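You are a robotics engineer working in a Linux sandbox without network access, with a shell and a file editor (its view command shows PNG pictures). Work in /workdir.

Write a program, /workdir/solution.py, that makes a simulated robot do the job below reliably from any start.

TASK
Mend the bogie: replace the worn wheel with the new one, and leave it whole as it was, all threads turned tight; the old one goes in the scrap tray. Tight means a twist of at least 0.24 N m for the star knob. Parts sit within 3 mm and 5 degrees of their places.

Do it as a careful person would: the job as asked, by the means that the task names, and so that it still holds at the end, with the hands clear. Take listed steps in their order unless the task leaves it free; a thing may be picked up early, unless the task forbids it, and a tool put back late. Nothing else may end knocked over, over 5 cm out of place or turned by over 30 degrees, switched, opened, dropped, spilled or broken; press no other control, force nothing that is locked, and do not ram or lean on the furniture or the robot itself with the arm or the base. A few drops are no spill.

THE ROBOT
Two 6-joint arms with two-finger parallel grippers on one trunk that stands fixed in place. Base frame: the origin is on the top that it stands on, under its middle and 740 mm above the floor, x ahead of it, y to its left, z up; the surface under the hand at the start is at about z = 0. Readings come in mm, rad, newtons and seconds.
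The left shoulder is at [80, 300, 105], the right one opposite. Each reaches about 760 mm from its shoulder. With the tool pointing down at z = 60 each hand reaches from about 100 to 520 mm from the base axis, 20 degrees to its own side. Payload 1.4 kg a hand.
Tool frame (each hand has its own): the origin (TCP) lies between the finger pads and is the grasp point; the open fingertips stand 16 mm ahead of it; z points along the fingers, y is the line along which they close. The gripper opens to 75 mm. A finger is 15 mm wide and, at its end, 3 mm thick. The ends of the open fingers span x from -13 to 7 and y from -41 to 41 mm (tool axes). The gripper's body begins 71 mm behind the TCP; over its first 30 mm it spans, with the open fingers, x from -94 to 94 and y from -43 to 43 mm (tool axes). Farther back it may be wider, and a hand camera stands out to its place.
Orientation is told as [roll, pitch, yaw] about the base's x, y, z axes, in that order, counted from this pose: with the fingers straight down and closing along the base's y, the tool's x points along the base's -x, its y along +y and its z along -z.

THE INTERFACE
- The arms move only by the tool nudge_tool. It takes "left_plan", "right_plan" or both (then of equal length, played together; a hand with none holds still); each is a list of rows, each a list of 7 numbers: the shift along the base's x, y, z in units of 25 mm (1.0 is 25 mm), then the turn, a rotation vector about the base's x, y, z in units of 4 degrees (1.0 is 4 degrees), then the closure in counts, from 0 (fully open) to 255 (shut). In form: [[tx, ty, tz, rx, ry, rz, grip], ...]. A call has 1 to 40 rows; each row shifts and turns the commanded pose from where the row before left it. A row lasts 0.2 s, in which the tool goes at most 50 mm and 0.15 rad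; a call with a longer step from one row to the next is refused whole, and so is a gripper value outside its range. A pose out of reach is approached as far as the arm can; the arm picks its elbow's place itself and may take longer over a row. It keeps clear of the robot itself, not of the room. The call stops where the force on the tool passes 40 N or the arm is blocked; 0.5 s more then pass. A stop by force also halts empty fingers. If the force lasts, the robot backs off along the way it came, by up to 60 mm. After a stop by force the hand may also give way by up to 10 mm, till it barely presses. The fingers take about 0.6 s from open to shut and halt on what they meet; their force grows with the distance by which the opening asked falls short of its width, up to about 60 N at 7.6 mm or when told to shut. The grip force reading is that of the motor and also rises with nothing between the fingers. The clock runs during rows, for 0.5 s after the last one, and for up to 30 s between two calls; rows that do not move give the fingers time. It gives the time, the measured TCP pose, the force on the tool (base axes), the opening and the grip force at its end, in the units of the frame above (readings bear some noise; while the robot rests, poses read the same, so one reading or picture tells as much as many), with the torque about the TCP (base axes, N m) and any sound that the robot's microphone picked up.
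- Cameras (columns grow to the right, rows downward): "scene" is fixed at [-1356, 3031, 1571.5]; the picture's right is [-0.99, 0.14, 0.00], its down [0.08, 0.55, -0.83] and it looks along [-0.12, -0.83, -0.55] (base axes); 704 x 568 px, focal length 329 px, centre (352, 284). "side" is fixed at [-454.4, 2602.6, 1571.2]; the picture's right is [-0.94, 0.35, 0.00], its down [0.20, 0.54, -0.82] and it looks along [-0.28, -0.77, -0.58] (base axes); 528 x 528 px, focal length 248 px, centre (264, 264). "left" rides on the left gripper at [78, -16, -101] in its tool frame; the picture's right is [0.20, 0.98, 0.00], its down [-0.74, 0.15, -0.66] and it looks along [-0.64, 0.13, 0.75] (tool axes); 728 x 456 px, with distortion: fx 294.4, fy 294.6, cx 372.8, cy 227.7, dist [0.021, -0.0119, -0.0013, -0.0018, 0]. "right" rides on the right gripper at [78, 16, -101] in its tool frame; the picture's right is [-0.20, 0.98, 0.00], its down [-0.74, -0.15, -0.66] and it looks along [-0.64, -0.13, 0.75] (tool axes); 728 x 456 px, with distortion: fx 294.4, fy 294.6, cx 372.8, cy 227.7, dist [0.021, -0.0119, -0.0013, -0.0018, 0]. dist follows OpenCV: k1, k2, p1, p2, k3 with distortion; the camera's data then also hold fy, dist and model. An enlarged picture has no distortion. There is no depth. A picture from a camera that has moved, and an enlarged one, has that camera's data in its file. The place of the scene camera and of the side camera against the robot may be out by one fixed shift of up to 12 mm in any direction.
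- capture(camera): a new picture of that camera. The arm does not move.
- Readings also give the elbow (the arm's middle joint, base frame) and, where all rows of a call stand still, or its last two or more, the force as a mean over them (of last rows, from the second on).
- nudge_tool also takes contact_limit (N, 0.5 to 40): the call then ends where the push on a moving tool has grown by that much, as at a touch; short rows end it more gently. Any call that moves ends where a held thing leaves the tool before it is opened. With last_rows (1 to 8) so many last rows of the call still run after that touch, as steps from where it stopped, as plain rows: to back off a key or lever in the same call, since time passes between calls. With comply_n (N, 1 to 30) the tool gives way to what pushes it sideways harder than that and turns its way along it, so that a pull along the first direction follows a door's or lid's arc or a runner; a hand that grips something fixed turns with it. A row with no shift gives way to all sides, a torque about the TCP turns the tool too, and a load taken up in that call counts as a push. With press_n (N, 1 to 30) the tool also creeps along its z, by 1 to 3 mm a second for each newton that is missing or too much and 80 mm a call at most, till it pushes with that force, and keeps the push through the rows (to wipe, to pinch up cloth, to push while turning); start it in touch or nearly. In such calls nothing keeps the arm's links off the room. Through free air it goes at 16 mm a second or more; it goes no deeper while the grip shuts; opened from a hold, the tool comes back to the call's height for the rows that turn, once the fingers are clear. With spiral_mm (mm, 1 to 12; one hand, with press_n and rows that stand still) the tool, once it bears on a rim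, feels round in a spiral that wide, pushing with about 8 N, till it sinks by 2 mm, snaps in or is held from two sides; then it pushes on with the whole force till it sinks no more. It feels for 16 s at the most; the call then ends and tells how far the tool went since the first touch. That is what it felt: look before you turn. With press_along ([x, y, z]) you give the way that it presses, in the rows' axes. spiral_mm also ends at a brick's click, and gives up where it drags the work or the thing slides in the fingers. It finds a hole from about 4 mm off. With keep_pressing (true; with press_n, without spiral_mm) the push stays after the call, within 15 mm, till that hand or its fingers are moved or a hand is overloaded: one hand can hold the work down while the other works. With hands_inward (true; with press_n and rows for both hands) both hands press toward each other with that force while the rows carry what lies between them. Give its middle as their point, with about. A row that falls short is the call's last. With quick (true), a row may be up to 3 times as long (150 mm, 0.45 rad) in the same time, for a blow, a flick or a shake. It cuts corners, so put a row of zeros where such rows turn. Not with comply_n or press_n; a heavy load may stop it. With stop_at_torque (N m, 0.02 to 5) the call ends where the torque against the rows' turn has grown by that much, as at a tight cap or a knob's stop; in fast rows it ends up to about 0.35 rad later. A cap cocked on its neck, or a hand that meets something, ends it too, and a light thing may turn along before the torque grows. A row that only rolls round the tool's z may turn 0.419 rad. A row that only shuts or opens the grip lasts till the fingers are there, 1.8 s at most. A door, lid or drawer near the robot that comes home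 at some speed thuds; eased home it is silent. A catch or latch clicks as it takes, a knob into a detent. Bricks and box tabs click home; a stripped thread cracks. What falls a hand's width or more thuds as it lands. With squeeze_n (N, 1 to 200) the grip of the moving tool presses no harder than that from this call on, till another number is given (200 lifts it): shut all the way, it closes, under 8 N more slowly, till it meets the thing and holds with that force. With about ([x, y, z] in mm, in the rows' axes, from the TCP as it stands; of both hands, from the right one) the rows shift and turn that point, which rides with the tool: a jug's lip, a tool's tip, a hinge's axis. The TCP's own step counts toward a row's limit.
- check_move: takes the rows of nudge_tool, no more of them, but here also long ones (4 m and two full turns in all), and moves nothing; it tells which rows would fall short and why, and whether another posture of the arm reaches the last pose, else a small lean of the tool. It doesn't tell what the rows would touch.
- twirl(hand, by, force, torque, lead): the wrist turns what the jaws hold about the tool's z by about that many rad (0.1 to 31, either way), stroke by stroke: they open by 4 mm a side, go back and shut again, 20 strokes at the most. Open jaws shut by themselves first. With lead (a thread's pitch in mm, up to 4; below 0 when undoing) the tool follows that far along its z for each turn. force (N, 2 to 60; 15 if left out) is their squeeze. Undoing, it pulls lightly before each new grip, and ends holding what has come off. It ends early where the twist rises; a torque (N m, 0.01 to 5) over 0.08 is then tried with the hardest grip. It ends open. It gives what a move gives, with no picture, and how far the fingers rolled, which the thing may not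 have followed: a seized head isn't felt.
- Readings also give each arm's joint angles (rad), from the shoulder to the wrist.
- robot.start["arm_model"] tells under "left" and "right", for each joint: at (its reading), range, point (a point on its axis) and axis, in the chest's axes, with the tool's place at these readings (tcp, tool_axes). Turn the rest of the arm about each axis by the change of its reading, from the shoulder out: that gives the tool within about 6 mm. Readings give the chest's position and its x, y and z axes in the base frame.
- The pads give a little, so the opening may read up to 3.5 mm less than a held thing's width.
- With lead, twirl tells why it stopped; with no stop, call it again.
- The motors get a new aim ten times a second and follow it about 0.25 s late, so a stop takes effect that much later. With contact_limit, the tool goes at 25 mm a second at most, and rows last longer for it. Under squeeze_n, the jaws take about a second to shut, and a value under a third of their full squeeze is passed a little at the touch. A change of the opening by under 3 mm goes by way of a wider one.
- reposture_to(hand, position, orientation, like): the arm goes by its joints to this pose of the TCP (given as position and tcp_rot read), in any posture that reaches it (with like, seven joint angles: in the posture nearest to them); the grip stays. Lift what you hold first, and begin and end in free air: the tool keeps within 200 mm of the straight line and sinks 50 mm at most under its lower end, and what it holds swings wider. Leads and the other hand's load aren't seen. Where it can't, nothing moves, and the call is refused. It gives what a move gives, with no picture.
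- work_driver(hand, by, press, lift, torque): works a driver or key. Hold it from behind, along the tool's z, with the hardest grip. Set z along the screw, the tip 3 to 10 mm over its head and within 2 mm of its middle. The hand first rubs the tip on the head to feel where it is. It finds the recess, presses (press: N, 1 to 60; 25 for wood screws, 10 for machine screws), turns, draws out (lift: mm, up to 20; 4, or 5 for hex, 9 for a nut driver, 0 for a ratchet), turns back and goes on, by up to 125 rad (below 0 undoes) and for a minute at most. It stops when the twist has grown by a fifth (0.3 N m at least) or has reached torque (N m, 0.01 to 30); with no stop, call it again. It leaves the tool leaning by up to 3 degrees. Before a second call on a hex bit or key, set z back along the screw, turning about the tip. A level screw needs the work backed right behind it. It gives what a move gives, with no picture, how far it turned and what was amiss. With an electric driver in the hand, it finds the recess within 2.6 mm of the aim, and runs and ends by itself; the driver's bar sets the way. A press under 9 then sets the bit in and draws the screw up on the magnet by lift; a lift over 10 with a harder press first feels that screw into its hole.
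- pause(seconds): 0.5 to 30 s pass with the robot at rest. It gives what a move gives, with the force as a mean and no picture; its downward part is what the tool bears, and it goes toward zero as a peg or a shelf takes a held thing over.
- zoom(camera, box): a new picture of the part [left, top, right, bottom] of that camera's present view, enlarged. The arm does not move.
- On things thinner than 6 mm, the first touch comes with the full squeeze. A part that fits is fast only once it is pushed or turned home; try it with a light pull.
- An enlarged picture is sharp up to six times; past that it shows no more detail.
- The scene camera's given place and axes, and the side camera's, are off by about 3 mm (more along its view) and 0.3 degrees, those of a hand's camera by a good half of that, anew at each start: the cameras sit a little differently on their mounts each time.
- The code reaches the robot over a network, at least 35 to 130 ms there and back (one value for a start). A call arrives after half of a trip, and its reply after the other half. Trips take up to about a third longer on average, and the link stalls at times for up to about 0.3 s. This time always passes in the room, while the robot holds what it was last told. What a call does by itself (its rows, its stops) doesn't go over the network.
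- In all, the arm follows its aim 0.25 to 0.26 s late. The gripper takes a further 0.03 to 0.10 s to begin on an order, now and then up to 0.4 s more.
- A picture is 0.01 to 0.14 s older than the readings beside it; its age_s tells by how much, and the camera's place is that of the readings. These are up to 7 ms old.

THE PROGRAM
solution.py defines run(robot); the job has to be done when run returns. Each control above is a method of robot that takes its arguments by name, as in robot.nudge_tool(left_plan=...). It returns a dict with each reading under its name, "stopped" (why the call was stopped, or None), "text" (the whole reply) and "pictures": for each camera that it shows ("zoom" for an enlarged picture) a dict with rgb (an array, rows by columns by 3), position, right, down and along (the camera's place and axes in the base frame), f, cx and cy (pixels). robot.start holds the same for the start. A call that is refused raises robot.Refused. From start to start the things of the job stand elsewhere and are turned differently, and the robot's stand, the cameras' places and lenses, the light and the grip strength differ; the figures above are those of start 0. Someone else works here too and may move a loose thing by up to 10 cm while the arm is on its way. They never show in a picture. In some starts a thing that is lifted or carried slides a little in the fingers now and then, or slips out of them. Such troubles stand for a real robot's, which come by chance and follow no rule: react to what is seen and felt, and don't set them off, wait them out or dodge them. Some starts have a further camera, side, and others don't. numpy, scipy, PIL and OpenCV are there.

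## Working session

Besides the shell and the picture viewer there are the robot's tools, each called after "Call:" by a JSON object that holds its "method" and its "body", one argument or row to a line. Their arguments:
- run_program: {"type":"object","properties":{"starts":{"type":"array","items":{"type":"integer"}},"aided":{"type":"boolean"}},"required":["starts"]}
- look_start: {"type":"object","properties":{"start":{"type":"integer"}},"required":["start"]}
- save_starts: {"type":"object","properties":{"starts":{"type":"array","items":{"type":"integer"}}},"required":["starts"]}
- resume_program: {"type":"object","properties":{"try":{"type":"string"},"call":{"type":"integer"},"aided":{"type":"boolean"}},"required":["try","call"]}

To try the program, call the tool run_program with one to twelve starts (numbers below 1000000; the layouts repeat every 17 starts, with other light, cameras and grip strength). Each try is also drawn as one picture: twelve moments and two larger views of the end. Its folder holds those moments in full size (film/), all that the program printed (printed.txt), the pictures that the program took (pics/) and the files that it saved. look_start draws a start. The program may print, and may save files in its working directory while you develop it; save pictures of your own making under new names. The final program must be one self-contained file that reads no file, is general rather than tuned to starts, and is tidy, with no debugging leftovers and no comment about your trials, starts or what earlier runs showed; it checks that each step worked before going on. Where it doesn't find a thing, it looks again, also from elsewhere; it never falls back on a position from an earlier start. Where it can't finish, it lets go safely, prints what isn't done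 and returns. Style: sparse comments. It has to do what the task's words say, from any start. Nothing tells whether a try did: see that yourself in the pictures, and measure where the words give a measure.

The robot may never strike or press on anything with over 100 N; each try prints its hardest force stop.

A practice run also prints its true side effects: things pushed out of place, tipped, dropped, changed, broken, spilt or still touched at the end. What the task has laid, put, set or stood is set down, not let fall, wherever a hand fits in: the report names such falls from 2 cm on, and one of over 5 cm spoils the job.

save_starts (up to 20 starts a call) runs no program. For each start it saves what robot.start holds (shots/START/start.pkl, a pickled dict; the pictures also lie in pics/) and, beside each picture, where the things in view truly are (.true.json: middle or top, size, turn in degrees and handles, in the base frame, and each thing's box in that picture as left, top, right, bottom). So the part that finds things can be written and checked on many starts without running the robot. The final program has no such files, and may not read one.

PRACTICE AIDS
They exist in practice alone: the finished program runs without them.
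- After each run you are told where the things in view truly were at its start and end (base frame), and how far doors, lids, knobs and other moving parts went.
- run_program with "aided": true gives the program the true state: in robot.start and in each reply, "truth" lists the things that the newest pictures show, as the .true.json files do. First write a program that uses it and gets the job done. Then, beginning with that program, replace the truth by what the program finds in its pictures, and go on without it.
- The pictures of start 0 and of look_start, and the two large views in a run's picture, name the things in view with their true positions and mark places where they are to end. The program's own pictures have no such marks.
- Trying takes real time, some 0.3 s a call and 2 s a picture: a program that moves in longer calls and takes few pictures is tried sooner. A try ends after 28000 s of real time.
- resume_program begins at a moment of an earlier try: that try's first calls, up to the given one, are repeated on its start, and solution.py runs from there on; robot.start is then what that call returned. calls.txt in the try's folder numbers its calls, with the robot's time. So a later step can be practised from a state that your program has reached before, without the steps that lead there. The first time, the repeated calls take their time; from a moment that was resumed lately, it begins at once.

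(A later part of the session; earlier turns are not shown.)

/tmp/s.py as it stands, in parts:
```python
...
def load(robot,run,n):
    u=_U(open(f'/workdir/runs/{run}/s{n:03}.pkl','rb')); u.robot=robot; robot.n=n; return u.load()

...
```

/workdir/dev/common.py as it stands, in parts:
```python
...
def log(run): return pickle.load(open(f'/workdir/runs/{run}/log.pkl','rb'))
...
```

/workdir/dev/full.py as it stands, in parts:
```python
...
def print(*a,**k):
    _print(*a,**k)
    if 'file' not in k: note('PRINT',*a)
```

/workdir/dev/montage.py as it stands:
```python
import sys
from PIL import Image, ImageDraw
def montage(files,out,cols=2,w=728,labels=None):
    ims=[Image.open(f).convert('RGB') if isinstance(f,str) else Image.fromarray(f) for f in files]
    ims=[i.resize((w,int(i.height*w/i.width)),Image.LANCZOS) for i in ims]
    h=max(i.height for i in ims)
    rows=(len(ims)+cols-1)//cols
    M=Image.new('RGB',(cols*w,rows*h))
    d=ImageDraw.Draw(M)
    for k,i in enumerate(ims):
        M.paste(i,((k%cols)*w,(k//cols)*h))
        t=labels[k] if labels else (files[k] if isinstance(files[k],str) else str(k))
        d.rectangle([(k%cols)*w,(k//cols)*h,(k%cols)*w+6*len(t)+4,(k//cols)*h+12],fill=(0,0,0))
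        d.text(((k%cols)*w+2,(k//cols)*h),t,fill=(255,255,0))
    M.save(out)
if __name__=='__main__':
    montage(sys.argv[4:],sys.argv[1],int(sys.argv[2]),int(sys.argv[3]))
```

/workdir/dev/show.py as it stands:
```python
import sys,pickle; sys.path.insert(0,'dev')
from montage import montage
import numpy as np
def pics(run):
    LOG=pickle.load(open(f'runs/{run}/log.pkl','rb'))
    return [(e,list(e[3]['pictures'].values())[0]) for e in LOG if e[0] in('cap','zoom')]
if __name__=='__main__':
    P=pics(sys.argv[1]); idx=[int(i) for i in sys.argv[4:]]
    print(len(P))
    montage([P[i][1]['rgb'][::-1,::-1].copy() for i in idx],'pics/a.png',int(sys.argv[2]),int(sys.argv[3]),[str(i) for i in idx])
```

```bash
cd /workdir && cut -c1-230 runs/019_start3/trace.txt
```

```text
7 look l True 0.83 [ 4.   1.6 -3.3 -1.  -0.1  0.1]
9 look l True 0.88 [-0.2 -0.9  0.4 -0.3  0.1 -0.2]
11 look l True 0.86 [-1.  -1.   0.   0.4 -0.2 -0.4]
11 flaws [-35.3    1.07  -5.6  -10.33  39.64 -60.93  -2.36   0.19  -0.22  -1.45  -1.53   0.08  -4.53 -15.24   0.9 ]
12 look l True 0.89 [ 0.2  0.2 -0.4 -0.   0.  -0. ]
12   find new wheel False (0.0, 0.0, 2) None [([309.0, 198.0, 38.0], -90.0, 0), ([309.0, 150.0, 65.0], -90.0, 0), ([309.0, 102.0, 38.0], -90.0, 0)]
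12   find scrap tray False (0.0, 0.0, 0) None [([309.0, 430.0, 18.0], -90.0, 0)]
14 look l True 0.83 [-2.5 -0.3  0.8  0.   0.1  0. ]
14   find new wheel False (0.06, 0.22, 2) None [([309.0, 198.0, 38.0], -90.0, 0), ([309.0, 150.0, 65.0], -90.0, 0), ([309.0, 102.0, 38.0], -90.0, 0)]
14   find scrap tray True (0.81, 0.94, 1) [301.3 434.3  -0.3] yaw -86.9 tilt 0.1 [([309.0, 430.0, 18.0], -90.0, 0)]
16 look l True 0.78 [-0.1  0.   0.1  0.2 -0.   0.1]
16   find new wheel True (0.36, 0.54, 3) [ 166.3 -159.1   -0.1] yaw -81.3 tilt 0.3 [([145.0, -151.0, 13.0], -65.0, 0)]
16 STEP take off the right knob
18 look l True 0.82 [ 0.  -0.2 -0.5 -0.2 -0.   0.1]
18   confirm right knob True (0.55, 0.65, 1) [317.7 103.7  61.5] yaw -86.8 tilt 0.1 [([309.0, 102.0, 70.0], -90.0, 0)]
19 PRINT trouble: the fingers don't get round the right knob
22 look l True 0.9 [ 0.2 -0.  -0.2  0.1 -0.  -0.1]
22   confirm right knob True (0.51, 0.66, 1) [317.8 103.8  61.8] yaw -86.7 tilt 0.1 [([309.0, 102.0, 70.0], -90.0, 0)]
26   settle True 3 [-0.1 -1.2 -2.9  0.1  0.3 -0. ]
27 turn True 45.2 over 0.83 spin 2.02 [ 0.8  0.7 -2.6  1.5  1.2 -0. ] [-1.4  0.9 -7.7] -0.06 32.2 [([309.0, 102.0, 71.0], 150.0, 0)]
28 PRINT trouble: the fingers don't get round the right knob
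31 look l True 0.89 [-0.  -0.  -0.1  0.   0.  -0. ]
31   confirm right knob True (0.53, 0.67, 1) [317.9 103.8  62.6] yaw 153.5 tilt 0.1 [([309.0, 102.0, 71.0], 150.0, 0)]
33   settle True 1 [ 2.  -0.1 -2.9  0.2  0.1  0.1]
34 turn True 60.8 over 1.38 spin 2.02 [-0.1 -1.2 -2.7  0.7  1.2 -0. ] [-1.7  1.8 -2.8] -0.08 32.2 [([309.0, 102.0, 72.0], 30.0, 0)]
35 PRINT trouble: the fingers don't get round the right knob
38 look l True 0.89 [-0.2 -0.1 -0.2 -0.   0.   0. ]
38   confirm right knob True (0.53, 0.68, 1) [317.9 103.8  63.4] yaw 33.9 tilt 0.2 [([309.0, 102.0, 72.0], 31.0, 0)]
40   settle True 1 [ 0.  -0.5 -2.8  0.5  0.3 -0.2]
41 turn True 76.2 over 2.22 spin 2.02 [ 0.  -0.4 -2.7  0.6  1.3 -0. ] [-1.1  0.7 -7.5] -0.03 32.2 [([309.0, 102.0, 73.0], -89.0, 0)]
43 turn True 84.2 over 3.05 spin 2.02 [-0.3 -2.2 -0.1  0.4  1.2 -0. ] [-0.6  0.9 -7.5] -0.03 32.0 [([309.0, 102.0, 74.0], 151.0, 0)]
52   settle False 8 [-0.2  4.6  6.2  0.9 -0.2  0.3]
52 PRINT trouble: the fingers don't get round the right knob
55 look l True 0.9 [ 0.6  0.3  0.   0.1 -0.1  0.1]
55   confirm right knob True (0.56, 0.69, 1) [317.9 103.8  65.1] yaw 154.8 tilt 0.2 [([309.0, 102.0, 74.0], 152.0, 0)]
64   settle False 8 [-2.5  2.2  6.   0.2 -0.2  0.4]
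64 PRINT trouble: the fingers don't get round the right knob
67 look l True 0.89 [-0.3 -0.1  0.  -0.   0.  -0. ]
67   confirm right knob True (0.58, 0.71, 1) [317.9 103.8  65.1] yaw 154.8 tilt 0.1 [([309.0, 102.0, 74.0], 152.0, 0)]
72   settle True 4 [-0.4 -0.7 -3.   0.1  0.3 -0.2]
73 turn True 125.0 over 3.91 spin 2.02 [ 0.5  0.3 -2.6  1.3  1.  -0. ] [-1.2 -0.1 -4.3] -0.06 32.0 [([309.0, 102.0, 75.0], 31.0, 0)]
78   settle True 4 [ 0.3 -0.4 -2.7  0.2  0.2 -0.3]
79 turn True 137.2 over 4.74 spin 2.02 [-0.1 -0.  -2.   1.   1.  -0. ] [-2.   0.9 -7.4] -0.04 32.0 [([309.0, 102.0, 75.0], -88.0, 0)]
88   settle False 8 [-4.6  3.1  4.4  0.8  0.6 -0.1]
88 PRINT trouble: the fingers don't get round the right knob
88 PRINT FAILED the fingers don't get round the right knob 88
88 PRINT real 261 cpu 8
```

```bash
cd /workdir && cat > dev/lg.py <<'E'
from common import *
run=sys.argv[1]; a,b=int(sys.argv[2]),int(sys.argv[3]); rows=len(sys.argv)>4
for n,name,kw,r in log(run):
    if a<=n<=b:
        h='right' if 'right_plan' in kw else 'left'
        pl=kw.get(h+'_plan')
        if h+'_position' not in r: print(n,name); continue
        print(n,name,len(pl) if pl else '',{k:v for k,v in kw.items() if 'plan' not in k},r['clock'],r[h+'_position'],np.array(r[h+'_joint angles'])[[0,1,3,4,5,6]].round(3).tolist(),r[h+'_ft_force'],r[h+'_ft_torque'][2],r[h+'_width'],r['stopped'] or '')
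        if rows and pl: print(np.array(pl)*[25,25,25,4,4,4,1])
E
export OMP_NUM_THREADS=1; python3 dev/lg.py 019_start0 27 54; python3 dev/lg.py 019_start0 32 32 r;  python3 dev/lg.py 019_start3 17 20 r; python3 dev/lg.py 019_start3 27 28 r
```

```text
27 nudge_tool 12 {'quick': True} 46.9 [261.6, 157.2, 81.3] [0.771, -0.099, 2.091, 1.211, 1.557, -1.955] [0.7, -0.8, 1.9] 0.05 47.9 
28 nudge_tool 1 {} 48.0 [263.2, 156.6, 81.8] [0.777, -0.101, 2.091, 1.204, 1.567, -1.958] [-0.2, 0.5, 0.9] 0.05 47.9 
29 nudge_tool 16 {'quick': True} 52.2 [256.9, 153.3, 83.3] [0.475, -0.099, 2.084, 1.227, 1.573, 1.962] [-2.4, 1.1, -10.1] -0.09 32.5 
30 nudge_tool 16 {'quick': True} 56.3 [263.6, 157.5, 82.2] [0.766, -0.105, 2.091, 1.206, 1.559, -1.965] [-0.3, -0.8, 1.4] 0.03 47.6 
31 nudge_tool 16 {'quick': True} 60.4 [257.7, 153.7, 84.1] [0.473, -0.096, 2.077, 1.23, 1.576, 1.95] [-2.5, 0.2, -9.9] -0.09 32.5 
32 nudge_tool 16 {'quick': True} 65.7 [260.9, 161.3, 94.5] [0.771, -0.12, 2.058, 1.264, 1.567, -1.953] [-2.0, -0.1, 12.0] 0.05 47.3 
33 nudge_tool 4 {} 67.4 [261.9, 158.7, 109.8] [0.771, -0.134, 2.007, 1.311, 1.564, -1.965] [-1.0, 0.2, -2.6] -0.08 61.3 
34 nudge_tool 8 {'quick': True} 69.6 [264.3, 156.4, 107.4] [0.764, 0.026, 1.871, 1.29, 1.562, -1.091] [-2.4, 1.9, -3.1] -0.04 61.3 
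35 zoom
36 nudge_tool 8 {'quick': True} 72.6 [267.4, 155.7, 81.5] [0.764, -0.094, 2.086, 1.194, 1.564, -1.967] [-0.3, -0.7, 2.7] 0.05 48.2 
37 nudge_tool 1 {} 73.5 [267.6, 154.9, 81.4] [0.766, -0.096, 2.087, 1.192, 1.564, -1.974] [0.6, -1.4, 0.1] 0.05 48.2 
38 nudge_tool 2 {} 74.5 [267.0, 156.3, 81.8] [0.763, -0.098, 2.087, 1.197, 1.562, -1.97] [0.7, -1.3, -1.3] -0.09 48.2 
39 nudge_tool 1 {} 75.4 [266.8, 156.3, 81.8] [0.764, -0.098, 2.087, 1.199, 1.562, -1.974] [-1.6, -0.4, 0.6] 0.02 48.2 
40 nudge_tool 16 {'quick': True} 79.5 [257.6, 151.9, 84.0] [0.469, -0.091, 2.077, 1.229, 1.562, 1.943] [-3.0, -0.5, -8.3] -0.11 32.5 
41 nudge_tool 16 {'quick': True} 84.6 [265.2, 158.0, 83.4] [0.766, -0.105, 2.087, 1.206, 1.569, -1.965] [0.3, -1.5, 1.2] 0.08 48.4 
42 nudge_tool 16 {'quick': True} 88.7 [257.5, 152.2, 85.2] [0.469, -0.094, 2.073, 1.234, 1.56, 1.948] [-2.2, 0.7, -10.3] -0.06 32.2 
43 nudge_tool 16 {'quick': True} 93.6 [267.3, 156.6, 84.8] [0.766, -0.101, 2.079, 1.208, 1.571, -1.974] [-0.9, -0.7, 1.9] 0.07 48.2 
44 nudge_tool 16 {'quick': True} 97.7 [257.1, 151.0, 87.1] [0.471, -0.096, 2.068, 1.239, 1.555, 1.953] [-1.5, -0.6, -9.3] -0.07 31.9 
45 nudge_tool 16 {'quick': True} 102.6 [263.1, 162.0, 91.6] [0.763, -0.108, 2.058, 1.257, 1.571, -1.96] [-2.4, -2.5, 9.8] 0.17 47.9 
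46 nudge_tool 2 {} 103.7 [262.4, 161.3, 91.2] [0.764, -0.112, 2.063, 1.255, 1.567, -1.965] [-2.2, -1.6, 11.5] 0.15 47.9 
47 nudge_tool 2 {} 104.7 [262.3, 161.3, 91.2] [0.764, -0.112, 2.063, 1.255, 1.567, -1.965] [-2.9, -1.4, 11.7] 0.14 47.9 
48 nudge_tool 2 {} 105.8 [262.3, 161.2, 91.2] [0.764, -0.112, 2.063, 1.255, 1.567, -1.967] [-2.3, -1.5, 12.0] 0.15 47.9 
49 nudge_tool 2 {} 106.8 [262.3, 161.2, 91.3] [0.764, -0.117, 2.066, 1.25, 1.566, -1.967] [-1.5, -3.2, 11.8] 0.13 47.9 
50 nudge_tool 2 {} 107.9 [262.2, 161.0, 91.2] [0.764, -0.117, 2.066, 1.25, 1.566, -1.967] [-0.7, -0.6, 12.1] 0.11 48.2 
51 nudge_tool 2 {} 109.0 [262.3, 161.1, 91.3] [0.764, -0.119, 2.068, 1.248, 1.566, -1.969] [-2.3, -1.9, 12.2] 0.16 48.2 
52 nudge_tool 2 {} 110.0 [262.3, 161.1, 91.3] [0.764, -0.119, 2.068, 1.248, 1.566, -1.969] [-2.1, -1.3, 12.7] 0.13 48.2 
53 nudge_tool 2 {} 111.1 [262.3, 161.1, 91.3] [0.764, -0.119, 2.068, 1.248, 1.566, -1.969] [-4.5, -1.6, 13.6] 0.15 48.2 
54 nudge_tool 4 {} 112.8 [268.1, 154.4, 110.8] [0.763, -0.131, 2.002, 1.286, 1.557, -1.974] [-1.4, -0.1, -2.9] 0.01 62.2 
32 nudge_tool 16 {'quick': True} 65.7 [260.9, 161.3, 94.5] [0.771, -0.12, 2.058, 1.264, 1.567, -1.953] [-2.0, -0.1, 12.0] 0.05 47.3 
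[[  0.     0.     0.     0.     0.     0.    92.  ]
 [ -1.39  -0.64  12.2   -1.44   0.68  -2.81  92.  ]
 [  7.55  -2.45  -5.21  -1.09  -0.49 -21.89  92.  ]
 [ -1.5   -1.97   0.13  -0.79  -0.14 -22.72  92.  ]
 [ -1.72   2.23   0.46  -0.54   0.58 -21.89  92.  ]
 [ -3.07   3.14   0.99  -0.54   1.13 -21.88  92.  ]
 [  1.15   0.62  -0.12  -1.23   0.29 -21.87  92.  ]
 [  1.05   0.34  -0.34  -1.21   0.35 -21.87  92.  ]
 [ -2.37   2.77  -1.83  -1.5   -0.13 -21.88  92.  ]
 [  3.44  -2.57  -1.45  -1.52  -0.44 -21.89  92.  ]
 [  0.13  -0.24  -0.76  -0.83   0.17 -21.89  92.  ]
 [ -2.17   1.6   -0.67  -0.5    0.75 -21.89  92.  ]
 [ -2.27   6.05  -0.94  -0.44   1.41 -21.04  92.  ]
 [  5.35  -5.09 -15.54  -0.29  -0.3   -0.    92.  ]
 [ -0.15   0.15  -7.48   0.    -0.     0.    92.  ]
 [ -0.09   0.08  -2.49   0.    -0.     0.    92.  ]]
17 nudge_tool 13 {'quick': True} 28.3 [303.4, 110.8, 109.0] [0.682, 0.311, 1.529, 1.312, 1.534, -0.295] [-4.1, 1.9, -1.5] 0.03 75.0 
[[ -2.31   7.98  -3.63   1.43   0.52   1.21   0.  ]
 [ 19.99  -5.14 -19.08   2.72   1.31  -0.21   0.  ]
 [ 17.52  -2.74 -13.49   2.26   0.75   0.1    0.  ]
 [ 19.    -3.36 -11.39   2.01   0.43   0.14   0.  ]
 [ 22.42  -4.24  -7.79   1.79  -0.44   0.26   0.  ]
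 [ 18.68  -1.95 -13.52   2.4    0.92   0.12   0.  ]
 [ 17.75  -2.79 -13.52   2.01   1.38   0.02   0.  ]
 [ 17.73  -2.79 -13.51   1.89   1.52   0.01   0.  ]
 [ 11.67   2.31 -12.37   2.97   3.09  -0.01   0.  ]
 [ 13.25  -2.36  -9.66   1.2    1.36  -0.01   0.  ]
 [  4.33  -0.62  -3.51   0.39   0.46  -0.     0.  ]
 [  0.03  -0.     0.01   0.     0.     0.     0.  ]
 [  0.01  -0.     0.     0.     0.     0.     0.  ]]
18 zoom
19 nudge_tool 10 {'quick': True} 31.6 [305.5, 116.2, 90.4] [0.75, 0.101, 1.85, 1.227, 1.527, -1.965] [-1.8, -2.8, 11.6] 0.15 48.1 
[[  0.     0.     0.     0.     0.     0.    92.  ]
 [ -4.03  -6.74 -12.38  -0.89   0.72   0.62  92.  ]
 [ -1.3   -0.53   6.28  -1.67  -1.51 -21.79  92.  ]
 [  0.39   0.94  -0.69  -0.63  -0.6  -20.02  92.  ]
 [  0.73   0.81  -0.58  -0.67  -0.61 -20.02  92.  ]
 [  1.06   0.53  -0.37  -0.7   -0.64 -20.02  92.  ]
 [  5.     4.94  -0.09  -0.71  -0.69 -18.91  92.  ]
 [ -0.46   0.42 -17.47   1.01   1.09  -0.    92.  ]
 [ -0.2    0.18  -7.46  -0.     0.    -0.    92.  ]
 [ -0.1    0.09  -2.48  -0.     0.    -0.    92.  ]]
20 nudge_tool 4 {} 33.2 [307.1, 112.7, 109.0] [0.752, 0.096, 1.78, 1.288, 1.52, -1.97] [-0.6, -0.2, -1.5] -0.02 62.1 
[[ 0.    0.    0.    0.    0.    0.   44.  ]
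 [-0.33 -0.26 32.98 -0.56 -1.11  0.85 44.  ]
 [-0.06  0.06  8.01  0.   -0.   -0.   44.  ]
 [-0.06  0.06  2.67  0.   -0.   -0.   44.  ]]
27 nudge_tool 16 {'quick': True} 45.2 [311.0, 104.4, 82.3] [0.52, 0.155, 1.831, 1.204, 1.546, 1.97] [-1.4, 0.9, -7.7] -0.06 32.2 
[[  0.     0.     0.     0.     0.     0.   255.  ]
 [  0.67   1.2   -5.59   2.04   0.6   18.48 255.  ]
 [ -0.6    0.35   0.42   0.72  -0.02  18.7  255.  ]
 [  1.92   2.93   0.49   0.7   -0.01  19.41 255.  ]
 [ -0.69  -1.34   0.51   0.68   0.01  18.5  255.  ]
 [ -0.28  -1.55   0.49   0.66   0.02  18.5  255.  ]
 [  0.15  -1.61   0.44   0.65   0.04  18.5  255.  ]
 [  0.55  -1.49   0.35   0.64   0.07  18.5  255.  ]
 [  1.05  -1.31   0.01  -0.44  -1.09  18.5  255.  ]
 [  1.17  -0.85   0.23   0.26   0.36  18.51 255.  ]
 [  1.27  -0.37   0.08   0.25   0.38  18.51 255.  ]
 [  1.26   0.13  -0.05   0.25   0.39  18.51 255.  ]
 [  1.13   0.61  -0.18   0.25   0.41  18.51 255.  ]
 [ -2.87  -3.84  -0.3    0.27   0.43  17.4  255.  ]
 [  0.53  -0.3   14.33   0.07   0.11  -0.   255.  ]
 [ -0.05   0.03   2.25  -0.     0.    -0.   255.  ]]
28 nudge_tool 16 {'quick': True} 49.2 [306.0, 115.6, 90.4] [0.75, 0.096, 1.854, 1.216, 1.525, -1.958] [-0.7, -2.8, 12.0] 0.15 48.3 
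[[  0.     0.     0.     0.     0.     0.    92.  ]
 [  0.07   1.07  12.34  -1.44   0.68  -1.76  92.  ]
 [  0.05  -0.77  -6.99  -0.2    0.39 -21.73  92.  ]
 [ -4.32  -5.18   0.19  -1.1   -0.69 -22.84  92.  ]
 [ -0.79   0.08  -0.14  -1.07  -0.64 -21.73  92.  ]
 [ -0.85   0.49  -0.41  -1.06  -0.58 -21.73  92.  ]
 [ -0.88   0.93  -0.63  -1.06  -0.53 -21.73  92.  ]
 [ -4.57   4.39  -0.06  -1.24  -0.79 -21.74  92.  ]
 [  3.64  -1.81  -1.89  -1.66  -1.6  -21.74  92.  ]
 [ -0.11   1.57  -0.85  -0.74  -0.78 -21.74  92.  ]
 [  0.28   1.45  -0.72  -0.79  -0.79 -21.74  92.  ]
 [  0.68   1.1   -0.47  -0.84  -0.81 -21.74  92.  ]
 [  4.68   5.4   -0.12  -0.87  -0.87 -20.63  92.  ]
 [ -0.43   0.4  -17.16   0.97   1.04  -0.    92.  ]
 [ -0.21   0.19  -7.69   0.03   0.03  -0.    92.  ]
 [ -0.1    0.09  -2.48  -0.     0.    -0.    92.  ]]
```

```bash
cd /workdir && export OMP_NUM_THREADS=1; cut -c1-230 runs/019_start2/trace.txt; python3 dev/lg.py 019_start2 86 89 r;  python3 dev/lg.py 019_start2 106 107 r
```

```text
7 look l True 0.78 [ 1.2 -0.8 -6.  -0.4 -0.3  0.5]
9 look l True 0.81 [-0.3 -0.3 -0.9 -0.1  0.2  0. ]
11 look l True 0.76 [-0.4 -1.1  0.4  0.2 -0.1 -0.4]
11 flaws [-11.92  11.49  -4.68   3.39  13.7  -11.96  -1.71  -0.38   0.67  -0.52  -1.05   0.68  -1.14  -5.97   3.27]
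12 look l True 0.77 [ 0.   0.3 -0.3 -0.1 -0.1 -0. ]
12   find new wheel False (0.0, 0.0, 1) None [([448.0, 91.0, 38.0], 180.0, 0), ([25.0, 109.0, 13.0], -112.0, 0), ([400.0, 91.0, 65.0], -180.0, 0), ([352.0, 91.0, 38.0], 180.0, 0)]
12   find scrap tray True (0.73, 0.8, 1) [689.1  89.1  -2.8] yaw -0.3 tilt 0.6 [([680.0, 91.0, 18.0], -180.0, 0)]
14 look l True 0.72 [-1.8 -0.5  1.3 -0.1  0.  -0.4]
14   find new wheel False (0.0, 0.0, 2) None [([448.0, 91.0, 38.0], 180.0, 0), ([25.0, 109.0, 13.0], -112.0, 0), ([400.0, 91.0, 65.0], -180.0, 0), ([352.0, 91.0, 38.0], 180.0, 0)]
16 look l True 0.75 [-1.3  6.  -2.7  0.2  0.6  0.1]
16   find new wheel False (0.0, 0.0, 2) None [([448.0, 91.0, 38.0], 180.0, 0), ([25.0, 109.0, 13.0], -112.0, 0), ([400.0, 91.0, 65.0], -180.0, 0), ([352.0, 91.0, 38.0], 180.0, 0)]
18 look l True 0.88 [-0.6  2.   0.2 -0.1  0.3 -0. ]
18   find new wheel False (0.0, 0.0, 2) None [([448.0, 91.0, 38.0], 180.0, 0), ([25.0, 109.0, 13.0], -112.0, 0), ([400.0, 91.0, 65.0], -180.0, 0), ([352.0, 91.0, 38.0], 180.0, 0)]
20 look l False 0.0 [ 0.3 -0.1  0.2 -0.  -0.2  0. ]
20   find new wheel False (0.0, 0.0, 0) None [([448.0, 91.0, 38.0], 180.0, 0), ([25.0, 109.0, 13.0], -112.0, 0), ([400.0, 91.0, 65.0], -180.0, 0), ([352.0, 91.0, 38.0], 180.0, 0)]
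22 look l False 0.0 [0. 0. 0. 0. 0. 0.]
22   find new wheel False (0.0, 0.0, 0) None [([448.0, 91.0, 38.0], 180.0, 0), ([25.0, 109.0, 13.0], -112.0, 0), ([400.0, 91.0, 65.0], -180.0, 0), ([352.0, 91.0, 38.0], 180.0, 0)]
24 look l True 0.85 [-0.8 -0.2  0.1 -0.1  0.1 -0.2]
24   find new wheel False (0.0, 0.0, 1) None [([448.0, 91.0, 38.0], 180.0, 0), ([25.0, 109.0, 13.0], -112.0, 0), ([400.0, 91.0, 65.0], -180.0, 0), ([352.0, 91.0, 38.0], 180.0, 0)]
26 look l True 0.86 [-0.1  0.3 -0.6  0.1  0.1  0.1]
26   find new wheel True (0.77, 0.99, 1) [ 24.2 106.4   0.3] yaw 48.2 tilt 0.1 [([25.0, 109.0, 13.0], -112.0, 0)]
26 STEP take off the right knob
28 look l True 0.79 [ 1.1 -0.2  0.7 -0.1 -0.3 -0.1]
28   confirm right knob True (0.64, 0.74, 1) [354.4  89.9  61.5] yaw -179.7 tilt 0.2 [([352.0, 91.0, 70.0], -180.0, 0)]
30 turn True 54.4 over 0.82 spin 2.05 [ 0.3 -1.3 -0.2  0.7  0.6 -0. ] [-0.6  0.1 -5.5] -0.08 32.6 [([352.0, 91.0, 71.0], 57.0, 0)]
31 PRINT trouble: the fingers don't get round the right knob
34 look l True 0.78 [ 0.   0.1 -0.2  0.  -0.1  0. ]
34   confirm right knob True (0.76, 0.89, 1) [354.5  90.1  62.7] yaw 56.9 tilt 0.1 [([352.0, 91.0, 71.0], 57.0, 0)]
39   settle True 4 [ 0.1 -1.2 -2.2  0.2  0.2 -0.1]
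40 turn True 74.4 over 1.55 spin 2.05 [ 0.6 -0.5 -2.   1.3  0.6 -0. ] [-1.7  0.6 -6.4] -0.11 32.6 [([352.0, 91.0, 72.0], -66.0, 0)]
42 turn True 82.5 over 2.37 spin 2.05 [ 0.7  1.  -1.9  1.1  0.9 -0. ] [-3.5  1.7 -6.8] -0.11 32.6 [([352.0, 91.0, 73.0], 169.0, 0)]
44 turn True 90.6 over 3.2 spin 2.05 [ 0.2 -1.1 -2.3  1.   1.  -0. ] [-2.1  1.4 -6.6] -0.11 32.6 [([352.0, 91.0, 74.0], 46.0, 0)]
46 turn True 98.7 over 4.02 spin 2.05 [ 0.3  0.3 -1.8  0.7  1.1 -0. ] [-1.8 -0.5 -6.6] -0.07 32.4 [([352.0, 91.0, 75.0], -78.0, 0)]
48   settle True 1 [ 2.  -1.4  1.6 -0.4  0.2 -0. ]
49 turn True 107.6 over 4.84 spin 2.06 [ 0.3 -1.2  1.5  0.5  0.6 -0. ] [-2.4  0.1 -4.4] -0.09 31.9 [([352.0, 91.0, 75.0], 158.0, 0)]
50 PRINT trouble: the fingers don't get round the right knob
53 look l True 0.79 [ 0.  -0.1 -0.2 -0.1  0.   0. ]
53   confirm right knob True (0.71, 0.84, 1) [354.4  89.8  66.5] yaw 158.2 tilt 0.5 [([352.0, 91.0, 75.0], 158.0, 0)]
56   settle True 2 [ 0.9  1.2 -2.   0.5  0.1  0.1]
57 turn True 125.8 over 5.31 spin 2.05 [ 0.2 -2.  -1.7  0.7  1.  -0. ] [-1.   0.  -6.9] -0.07 31.9 [([352.0, 91.0, 76.0], 36.0, 0)]
59 turn True 133.9 over 6.14 spin 2.05 [ 1.   1.3 -2.   1.5  0.9 -0. ] [-0.5 -0.6 -5.5] -0.09 32.2 [([352.0, 91.0, 77.0], -86.0, 0)]
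61 turn True 142.0 over 6.96 spin 2.05 [ 0.7  0.5 -1.9  1.4  1.  -0. ] [-1.3  0.3 -5.7] -0.07 32.4 [([352.0, 91.0, 78.0], 151.0, 0)]
63 turn True 150.1 over 7.5 spin 2.07 [ 0.7 -0.9  5.3  0.1  0.8  0. ] [-0.5  0.8 -2.9] -0.08 32.6 [([352.0, 92.0, 84.0], 28.0, 1)]
65 look l True 0.75 [-0.9 -0.5 -0.2 -0.1 -0.   0. ]
65   confirm right knob True (0.82, 0.93, 1) [355.1  89.8  88.2] yaw 28.7 tilt 1.8 [([353.0, 91.0, 97.0], 29.0, 1)]
67 look l False 0.5 [ 0.5  0.3  0.2  0.1  0.1 -0. ]
67   confirm right knob True (0.72, 0.85, 1) [361.6 169.5  16.2] yaw -77.7 tilt 1.5 [([359.0, 173.0, 25.0], -78.0, 2)]
70 look l False 0.35 [0. 0. 0. 0. 0. 0.]
70   confirm right knob True (0.75, 0.85, 1) [364.1 167.3  -0.1] yaw -78.0 tilt 0.5 [([361.0, 170.0, 9.0], -78.0, 0)]
70 STEP take off the left knob
72 look l True 0.88 [ 1.4  0.5  0.7 -0.  -0.2  0. ]
72   confirm left knob True (0.53, 0.66, 1) [450.4  90.3  61.2] yaw -179.9 tilt 0.1 [([448.0, 91.0, 70.0], -180.0, 0)]
77   settle True 4 [ 0.1 -0.8 -2.8  0.1  0.1 -0.2]
78 turn True 175.6 over 0.81 spin 2.01 [ 0.4  0.4 -1.1  0.7  0.9 -0. ] [-0.6  0.3 -2.2] -0.08 32.6 [([448.0, 91.0, 71.0], 54.0, 0)]
83   settle True 4 [ 0.7 -1.8 -1.9 -0.  -0.1 -0.2]
84 turn True 188.1 over 1.63 spin 2.01 [-0.2 -2.2  1.1 -0.1  1.8  0. ] [-2.3  0.6 -3.4] -0.11 32.2 [([448.0, 91.0, 72.0], -76.0, 0)]
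86 turn True 197.2 over 2.44 spin 2.01 [ 0.  -1.4 -2.8  0.9  2.1 -0. ] [-3.9  1.6 -4.9] -0.08 32.2 [([448.0, 91.0, 73.0], 160.0, 0)]
88 PRINT   [88] nudge_tool  left hand out of reach, approached as far as the arm can: row 9 (row 9: joint 4 at its end (1 is at the shoulder); short by 5.0 mm and 0.262 rad)
88 turn False 204.0 over 2.89 spin 0.18 [-0.5  2.3 -3.1 -0.2 -1.4 -0. ] [ 3.5 -2.7  1. ] -0.08 32.4 [([448.0, 91.0, 73.0], -69.0, 0)]
93   settle True 4 [-0.3  1.9 -2.2  0.3  0.6  0.5]
94 turn True 215.5 over 3.71 spin 2.02 [-0.6 -0.5 -1.6  1.2  1.8 -0. ] [-3.8  1.3 -5.3] -0.11 32.2 [([448.0, 91.0, 74.0], 164.0, 0)]
96 PRINT   [96] nudge_tool  left hand out of reach, approached as far as the arm can: row 10 (row 10: joint 4 at its end (1 is at the shoulder); short by 3.0 mm and 0.314 rad)
96 turn False 222.9 over 4.21 spin 0.45 [-0.   1.9 -2.1 -0.  -1.9 -0. ] [ 8.4 -5.1  2.7] -0.1 32.2 [([448.0, 91.0, 75.0], -50.0, 0)]
97 PRINT trouble: the fingers don't get round the left knob
100 look l True 0.79 [-0.2 -0.4 -0.1  0.   0.   0. ]
100   confirm left knob True (0.47, 0.64, 1) [450.6  90.3  65.6] yaw -45.5 tilt 0.6 [([448.0, 91.0, 75.0], -46.0, 0)]
102   settle True 1 [-0.6  0.2 -2.8  0.6 -0.2  0.4]
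103 turn True 238.7 over 4.42 spin 2.02 [-0.5 -2.  -2.5  0.7  1.2 -0. ] [-1.8  1.8 -0.5] -0.1 32.2 [([448.0, 91.0, 76.0], -170.0, 0)]
105 turn True 246.9 over 5.23 spin 2.01 [-0.7  0.5 -2.6  1.   1.3 -0. ] [-4.5  1.4 -0.3] -0.09 32.4 [([448.0, 91.0, 76.0], 66.0, 0)]
107 PRINT   [107] nudge_tool  left hand out of reach, approached as far as the arm can: row 7 (row 7: joint 4 at its end (1 is at the shoulder); short by 2.0 mm and 0.07 rad)
107 turn False 253.3 over 5.59 spin -0.29 [ 1.8  1.5 -3.  -1.2 -2.  -0. ] [ 3.7 -2.2  2.9] -0.1 32.6 [([448.0, 91.0, 77.0], 167.0, 0)]
108 PRINT trouble: the fingers don't get round the left knob
111 look l True 0.76 [-0.5 -0.7  0.6  0.   0.  -0.2]
111   confirm left knob True (0.5, 0.65, 1) [450.8  90.3  67.3] yaw 169.9 tilt 0.4 [([448.0, 91.0, 77.0], 170.0, 0)]
113 turn True 268.1 over 6.08 spin 2.03 [-1.2 -2.6 -2.8  0.3  1.7 -0. ] [-6.3  2.7 -6.5] -0.08 32.2 [([448.0, 91.0, 78.0], 43.0, 0)]
116   settle True 2 [ 2.1 -0.4 -0.3 -0.4 -0.4  0.1]
117 PRINT   [117] nudge_tool  left hand out of reach, approached as far as the arm can: row 8 (row 8: joint 4 at its end (1 is at the shoulder); short by 3.0 mm and 0.314 rad)
117 turn False 277.2 over 6.45 spin -0.19 [-2.4  3.8 -1.2 -0.1 -1.9 -0. ] [-7.5  5.3  0.2] -0.09 32.2 [([448.0, 91.0, 78.0], 152.0, 0)]
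126   settle False 8 [ 0.5  0.3 -4.   0.1  0.5  0.2]
126 PRINT trouble: the fingers don't get round the left knob
129 look l True 0.8 [ 0.7  1.1 -0.1  0.1 -0.1  0.2]
129   confirm left knob True (0.61, 0.78, 1) [450.6  90.2  68.4] yaw 152.8 tilt 0.7 [([448.0, 91.0, 78.0], 153.0, 0)]
131 turn True 299.8 over 7.2 spin 2.03 [-0.  -0.1  3.7  0.1  1.2 -0. ] [-1.2  0.8 -2.8] -0.05 32.9 [([448.0, 90.0, 85.0], 27.0, 2)]
134   settle True 2 [ 0.7 -0.3 -2.5 -0.1  0.1  0.1]
135 turn True 310.1 over 7.5 spin 2.04 [-1.9 -0.9  3.7  0.4  2.  -0. ] [-2.6  1.2 -2.7] -0.06 32.6 [([446.0, 91.0, 85.0], -98.0, 2)]
137 look l True 0.69 [ 1.  -1.6 -0.5 -0.3 -0.   0.1]
137   confirm left knob True (0.79, 0.88, 1) [449.7  89.1  93.4] yaw -97.8 tilt 2.4 [([447.0, 91.0, 103.0], -98.0, 2)]
139 look l False 0.41 [-1.2  1.   0.1  0.2  0.1 -0.1]
139   confirm left knob True (0.83, 0.92, 1) [428.2 191.8  10.7] yaw 157.0 tilt 2.1 [([426.0, 192.0, 18.0], 157.0, 1)]
142 look l False 0.45 [0. 0. 0. 0. 0. 0.]
142   confirm left knob True (0.71, 0.78, 1) [427.9 190.9   0.5] yaw 156.9 tilt 1.3 [([425.0, 193.0, 9.0], 157.0, 0)]
142 STEP take off the guard
144 look l True 0.77 [ 0.5  0.5 -0.4  0.1 -0.   0.2]
144   confirm guard True (0.93, 0.96, 1) [402.4  90.2  52. ] yaw -179.7 tilt 0.2 [([400.0, 91.0, 65.0], -180.0, 0)]
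148 look l True 0.82 [ 0.1  1.1 -0.2  0.3 -0.1  0.1]
148   confirm guard True (0.94, 0.97, 1) [403.4  89.1  91.1] yaw -179.3 tilt 1.9 [([401.0, 90.0, 105.0], 180.0, 1)]
150 look l False 0.0 [-0.3 -1.   0.5 -0.3  0.1 -0.1]
150   confirm guard True (0.97, 1.0, 1) [307.3 228.4  14.6] yaw -179.3 tilt 0.7 [([304.0, 230.0, 27.0], -180.0, 1)]
153 look l True 0.88 [-1.3  1.  -1.5  0.3  0.2 -0.1]
153   confirm guard True (0.96, 0.99, 1) [309.1 228.2  -1.2] yaw -179.8 tilt 0.7 [([307.0, 230.0, 13.0], -180.0, 0)]
153 STEP put the worn wheel in the scrap tray
155 look l True 0.71 [ 0.3 -0.6  0.9 -0.4 -0.4  0.2]
155   confirm worn wheel True (0.69, 0.81, 1) [354.3  89.9  24.7] yaw -179.0 tilt 0.4 [([352.0, 91.0, 38.0], 180.0, 0)]
159 look l False 0.47 [ 0.3 -0.   0.1  0.1  0.3 -0.1]
159   confirm worn wheel False (0.27, 0.36, 1) [351.9  92.1  80.1] yaw -179.2 tilt 1.7 [([349.0, 93.0, 93.0], 180.0, 1)]
159 PRINT trouble: the worn wheel isn't seen in the fingers
161 look l True 0.61 [-1.5  1.2 -1.8  0.3  0.3 -0.3]
161   confirm worn wheel False (0.3, 0.43, 1) [348.6  94.6  89.5] yaw -179.5 tilt 2.9 [([348.0, 94.0, 104.0], 180.0, 2)]
161 PRINT trouble: the worn wheel isn't seen in the fingers
163 look l True 0.69 [-1.   0.3  0.1  0.1  0.  -0. ]
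163   confirm worn wheel False (0.28, 0.39, 1) [346.5  95.8 103. ] yaw -179.6 tilt 3.2 [([347.0, 95.0, 118.0], 180.0, 2)]
163 PRINT trouble: the worn wheel isn't seen in the fingers
165 look l True 0.74 [-0.2 -0.1  0.5  0.  -0.1 -0. ]
165   confirm worn wheel False (0.29, 0.41, 1) [346.7  95.6 117.8] yaw -179.6 tilt 3.4 [([347.0, 95.0, 132.0], 180.0, 2)]
165 PRINT trouble: the worn wheel isn't seen in the fingers
167 look l True 0.79 [-0.2 -0.5  0.  -0.  -0.1 -0. ]
167   confirm worn wheel False (0.29, 0.42, 1) [346.6  95.5 134.5] yaw -179.6 tilt 3.4 [([347.0, 95.0, 149.0], 180.0, 3)]
167 PRINT trouble: the worn wheel isn't seen in the fingers
169 look l True 0.76 [-0.1  0.2 -1.1  0.1  0.2  0. ]
169   confirm worn wheel False (0.29, 0.39, 1) [346.3  96.3 147.7] yaw -179.5 tilt 4.0 [([347.0, 95.0, 162.0], 180.0, 3)]
169 PRINT trouble: the worn wheel isn't seen in the fingers
169 PRINT FAILED the worn wheel isn't seen in the fingers 169
169 PRINT real 569 cpu 23
86 nudge_tool 16 {'quick': True} 197.2 [446.8, 85.9, 84.4] [0.407, 0.654, 1.119, 1.403, 1.557, 1.927] [-3.9, 1.6, -4.9] -0.08 32.2 
[[  0.     0.     0.     0.     0.     0.   255.  ]
 [ -9.33  -9.54  -4.17  -0.72   2.75  18.93 255.  ]
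 [  0.85   2.65   0.1    0.4    0.32  18.52 255.  ]
 [  1.92   4.4    0.21   0.39   0.32  18.81 255.  ]
 [  0.04   0.71   0.47   0.15  -0.67  18.14 255.  ]
 [ -0.24   0.03   0.32  -0.45  -0.64  18.14 255.  ]
 [  4.45  -4.03  -0.51  -1.78  -1.06  18.11 255.  ]
 [ -3.45   0.1    0.82  -0.63   1.69  18.09 255.  ]
 [ -2.81   0.81   4.99  -0.4    1.04  18.12 255.  ]
 [  1.78  -0.88   0.04   0.07   1.29  18.13 255.  ]
 [  3.36  -0.23  -0.38   0.4    0.72  18.14 255.  ]
 [  0.17  -0.05   0.11  -0.24   0.42  18.13 255.  ]
 [  0.24   0.1    0.09  -0.26   0.42  18.13 255.  ]
 [ -3.66  -6.95   0.06  -0.27   0.44  17.07 255.  ]
 [ -1.01   0.44  10.22   0.31   0.71   0.   255.  ]
 [ -0.05   0.02   0.83   0.08   0.18   0.   255.  ]]
87 nudge_tool 16 {'quick': True} 201.2 [449.5, 94.0, 83.3] [0.576, 0.593, 1.216, 1.326, 1.564, -1.99] [5.3, -3.3, 1.3] 0.06 48.0 
[[  0.     0.     0.     0.     0.     0.    92.  ]
 [  2.94   8.41  16.33   0.11  -0.94  -2.34  92.  ]
 [  0.45   0.4  -11.48   0.63   1.21 -21.3   92.  ]
 [-37.84  -6.78   3.13  -0.68  -1.81 -22.37  92.  ]
 [-11.98   7.65  -0.37   0.32  -0.37 -21.3   92.  ]
 [ -6.5    9.95  -0.33   0.31  -0.38 -21.3   92.  ]
 [ -0.58  10.07  -0.25   0.3   -0.39 -21.3   92.  ]
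 [  4.95   8.    -0.14   0.29  -0.4  -21.3   92.  ]
 [  9.32   4.03  -0.01   0.28  -0.4  -21.3   92.  ]
 [ 11.93  -1.28   0.11   0.28  -0.41 -21.3   92.  ]
 [ 12.4   -7.2    0.23   0.27  -0.42 -21.3   92.  ]
 [ 16.37 -29.9   -3.21   0.93   1.23 -21.3   92.  ]
 [  5.09   6.6    3.9   -0.96  -1.75 -20.24  92.  ]
 [ -0.17   0.11 -10.03  -0.     0.     0.    92.  ]
 [ -0.09   0.06  -7.51  -0.     0.     0.    92.  ]
 [ -0.07   0.05  -2.51  -0.     0.     0.    92.  ]]
88 nudge_tool 16 {'quick': True} 204.0 [445.2, 91.7, 84.2] [0.476, 0.911, 0.665, 1.536, 1.566, 0.164] [3.5, -2.7, 1.0] -0.08 32.4 
[[  0.     0.     0.     0.     0.     0.   255.  ]
 [ -7.79  -7.86  -3.65   0.13   2.36  18.87 255.  ]
 [  0.81   2.58   0.1    0.4    0.32  18.52 255.  ]
 [  1.96   4.47   0.21   0.39   0.32  18.83 255.  ]
 [  0.12   0.94   0.5    0.11  -0.87  18.15 255.  ]
 [ -0.28  -0.05   0.31  -0.54  -0.61  18.15 255.  ]
 [  5.09  -4.49  -0.61  -1.98  -1.18  18.11 255.  ]
 [ -3.57   0.11   0.81  -0.74   1.77  18.09 255.  ]
 [ -3.16   0.99   5.03  -0.44   1.16  18.12 255.  ]
 [  0.73  -0.49   0.2    0.12   1.58  18.13 255.  ]
 [  4.24  -0.38  -0.52   0.48   0.67  18.16 255.  ]
 [  0.17  -0.05   0.1   -0.24   0.4   18.14 255.  ]
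 [  0.24   0.1    0.09  -0.26   0.41  18.14 255.  ]
 [ -3.66  -6.95   0.06  -0.27   0.43  17.08 255.  ]
 [ -1.03   0.45   9.92   0.33   0.75   0.   255.  ]
 [ -0.05   0.02   0.73   0.08   0.19   0.   255.  ]]
89 nudge_tool 11 {'quick': True} 207.1 [450.5, 90.4, 87.8] [0.574, 0.651, 1.101, 1.414, 1.539, -1.937] [4.4, -4.1, 0.7] 0.03 48.2 
[[  0.     0.     0.     0.     0.     0.    92.  ]
 [  0.06  -4.83  24.77  -3.57  -3.96   0.07  92.  ]
 [ -4.73   9.77  -0.05   2.35  -0.9  -22.81  92.  ]
 [  0.71   8.11   0.29   1.97  -0.67 -21.45  92.  ]
 [  7.36 -18.47  -4.96   2.64   0.09 -21.45  92.  ]
 [ -1.08   0.34   3.87   0.71  -0.66 -21.54  92.  ]
 [ -0.11  -0.48  -0.22   0.95   0.08 -21.54  92.  ]
 [  4.11   7.14   0.04   0.79   0.1  -20.48  92.  ]
 [ -0.17   0.11 -10.04  -0.     0.     0.    92.  ]
 [ -0.09   0.06  -7.51  -0.     0.     0.    92.  ]
 [ -0.07   0.05  -2.51  -0.     0.     0.    92.  ]]
106 nudge_tool 16 {'quick': True} 251.0 [447.5, 91.9, 86.0] [0.576, 0.595, 1.203, 1.342, 1.55, -1.984] [5.6, -3.3, 1.6] 0.05 48.5 
[[  0.     0.     0.     0.     0.     0.    92.  ]
 [  1.     3.94  18.96  -1.51  -0.46  -2.11  92.  ]
 [  0.67   0.32 -11.46   0.48   0.82 -21.32  92.  ]
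 [-38.09  -6.69   3.07  -0.78  -2.13 -22.38  92.  ]
 [-12.05   7.68  -0.53   0.18  -0.71 -21.32  92.  ]
 [ -6.55  10.    -0.56   0.17  -0.71 -21.32  92.  ]
 [ -0.62  10.13  -0.52   0.16  -0.72 -21.32  92.  ]
 [  4.92   8.07  -0.41   0.14  -0.72 -21.32  92.  ]
 [  9.31   4.1   -0.25   0.13  -0.72 -21.32  92.  ]
 [ 11.93  -1.21  -0.06   0.12  -0.72 -21.32  92.  ]
 [ 12.41  -7.15   0.13   0.11  -0.73 -21.32  92.  ]
 [ 16.31 -29.76  -3.23   0.79   0.96 -21.32  92.  ]
 [  5.2    6.49   4.01  -1.15  -2.06 -20.26  92.  ]
 [ -0.17   0.11 -10.04  -0.     0.     0.    92.  ]
 [ -0.08   0.05  -7.51  -0.     0.     0.    92.  ]
 [ -0.07   0.05  -2.51  -0.     0.     0.    92.  ]]
107 nudge_tool 16 {'quick': True} 253.3 [448.1, 92.1, 86.9] [0.513, 0.895, 0.679, 1.52, 1.557, -0.272] [3.7, -2.2, 2.9] -0.1 32.6 
[[  0.     0.     0.     0.     0.     0.   255.  ]
 [ -2.68  -0.36  -1.68   2.54   0.56  19.02 255.  ]
 [  0.79   2.67   0.07   0.07  -0.15  18.52 255.  ]
 [  1.78   4.44   0.04   0.07  -0.15  18.81 255.  ]
 [ -0.63  -0.31   0.01  -0.69  -1.17  18.14 255.  ]
 [  6.41  -4.44  -0.94  -2.26  -2.48  18.12 255.  ]
 [ -7.94   2.5    0.88  -0.58   1.86  18.08 255.  ]
 [  1.6   -3.43   4.02  -2.35  -0.79  18.06 255.  ]
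 [ -0.78  -2.66   0.52  -1.49   1.71  18.02 255.  ]
 [  0.46  -0.44   0.29  -0.23   1.8   18.1  255.  ]
 [ -5.94   4.5    0.44   1.96   3.35  18.14 255.  ]
 [  7.59  -3.19  -0.64  -0.74  -1.52  18.13 255.  ]
 [  0.25   0.1    0.08  -0.29   0.37  18.13 255.  ]
 [ -3.62  -6.94   0.07  -0.3    0.38  17.07 255.  ]
 [ -1.13   0.49   8.9    0.38   0.88   0.   255.  ]
 [ -0.04   0.02   0.39   0.1    0.23   0.   255.  ]]
```

```bash
cd /workdir && export OMP_NUM_THREADS=1; python3 dev/montage.py pics/a.png 2 700 runs/019_start2/o155.jpg runs/019_start2/o159.jpg runs/019_start2/o163.jpg runs/019_start0/o132.jpg runs/019_start0/o084.jpg runs/019_start0/o035.jpg; python3 - <<'E'
import pickle
s=pickle.load(open('/workdir/shots/0/start.pkl','rb'))
for k,v in s['arm_model']['left'].items(): print(k,v)
E
```

```text
at [0.01117, 0.43912, 0.0, 1.3364, 1.3741, 1.55753, 0.0192]
range [[-2.58309, 3.01942], [-1.53589, 2.05949], [0.0, 0.0], [0.03491, 3.05433], [-1.53589, 1.53589], [0.03491, 3.10669], [-2.05949, 2.05949]]
point [[60.0, 300.0, -40.9], [80.0, 299.8, 0.0], [80.0, 299.8, 0.0], [192.2, 298.5, 239.0], [444.3, 295.7, 247.9], [483.2, 295.3, 173.6], [443.4, 295.2, 138.6]]
axis [[0.0, 0.0, -1.0], [0.0112, 0.9999, 0.0], [0.0, 0.0, 0.0], [0.0112, 0.9999, 0.0], [0.0112, 0.9999, 0.0], [0.9999, -0.0112, -0.0081], [0.0082, 0.0133, 0.9999]]
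slides [False, False, False, False, False, False, False]
tcp [398.3, 293.2, 8.0]
tool_axes [[-0.9999, -0.0081, 0.0083], [-0.0082, 0.9999, -0.0132], [-0.0082, -0.0133, -0.9999]]
```

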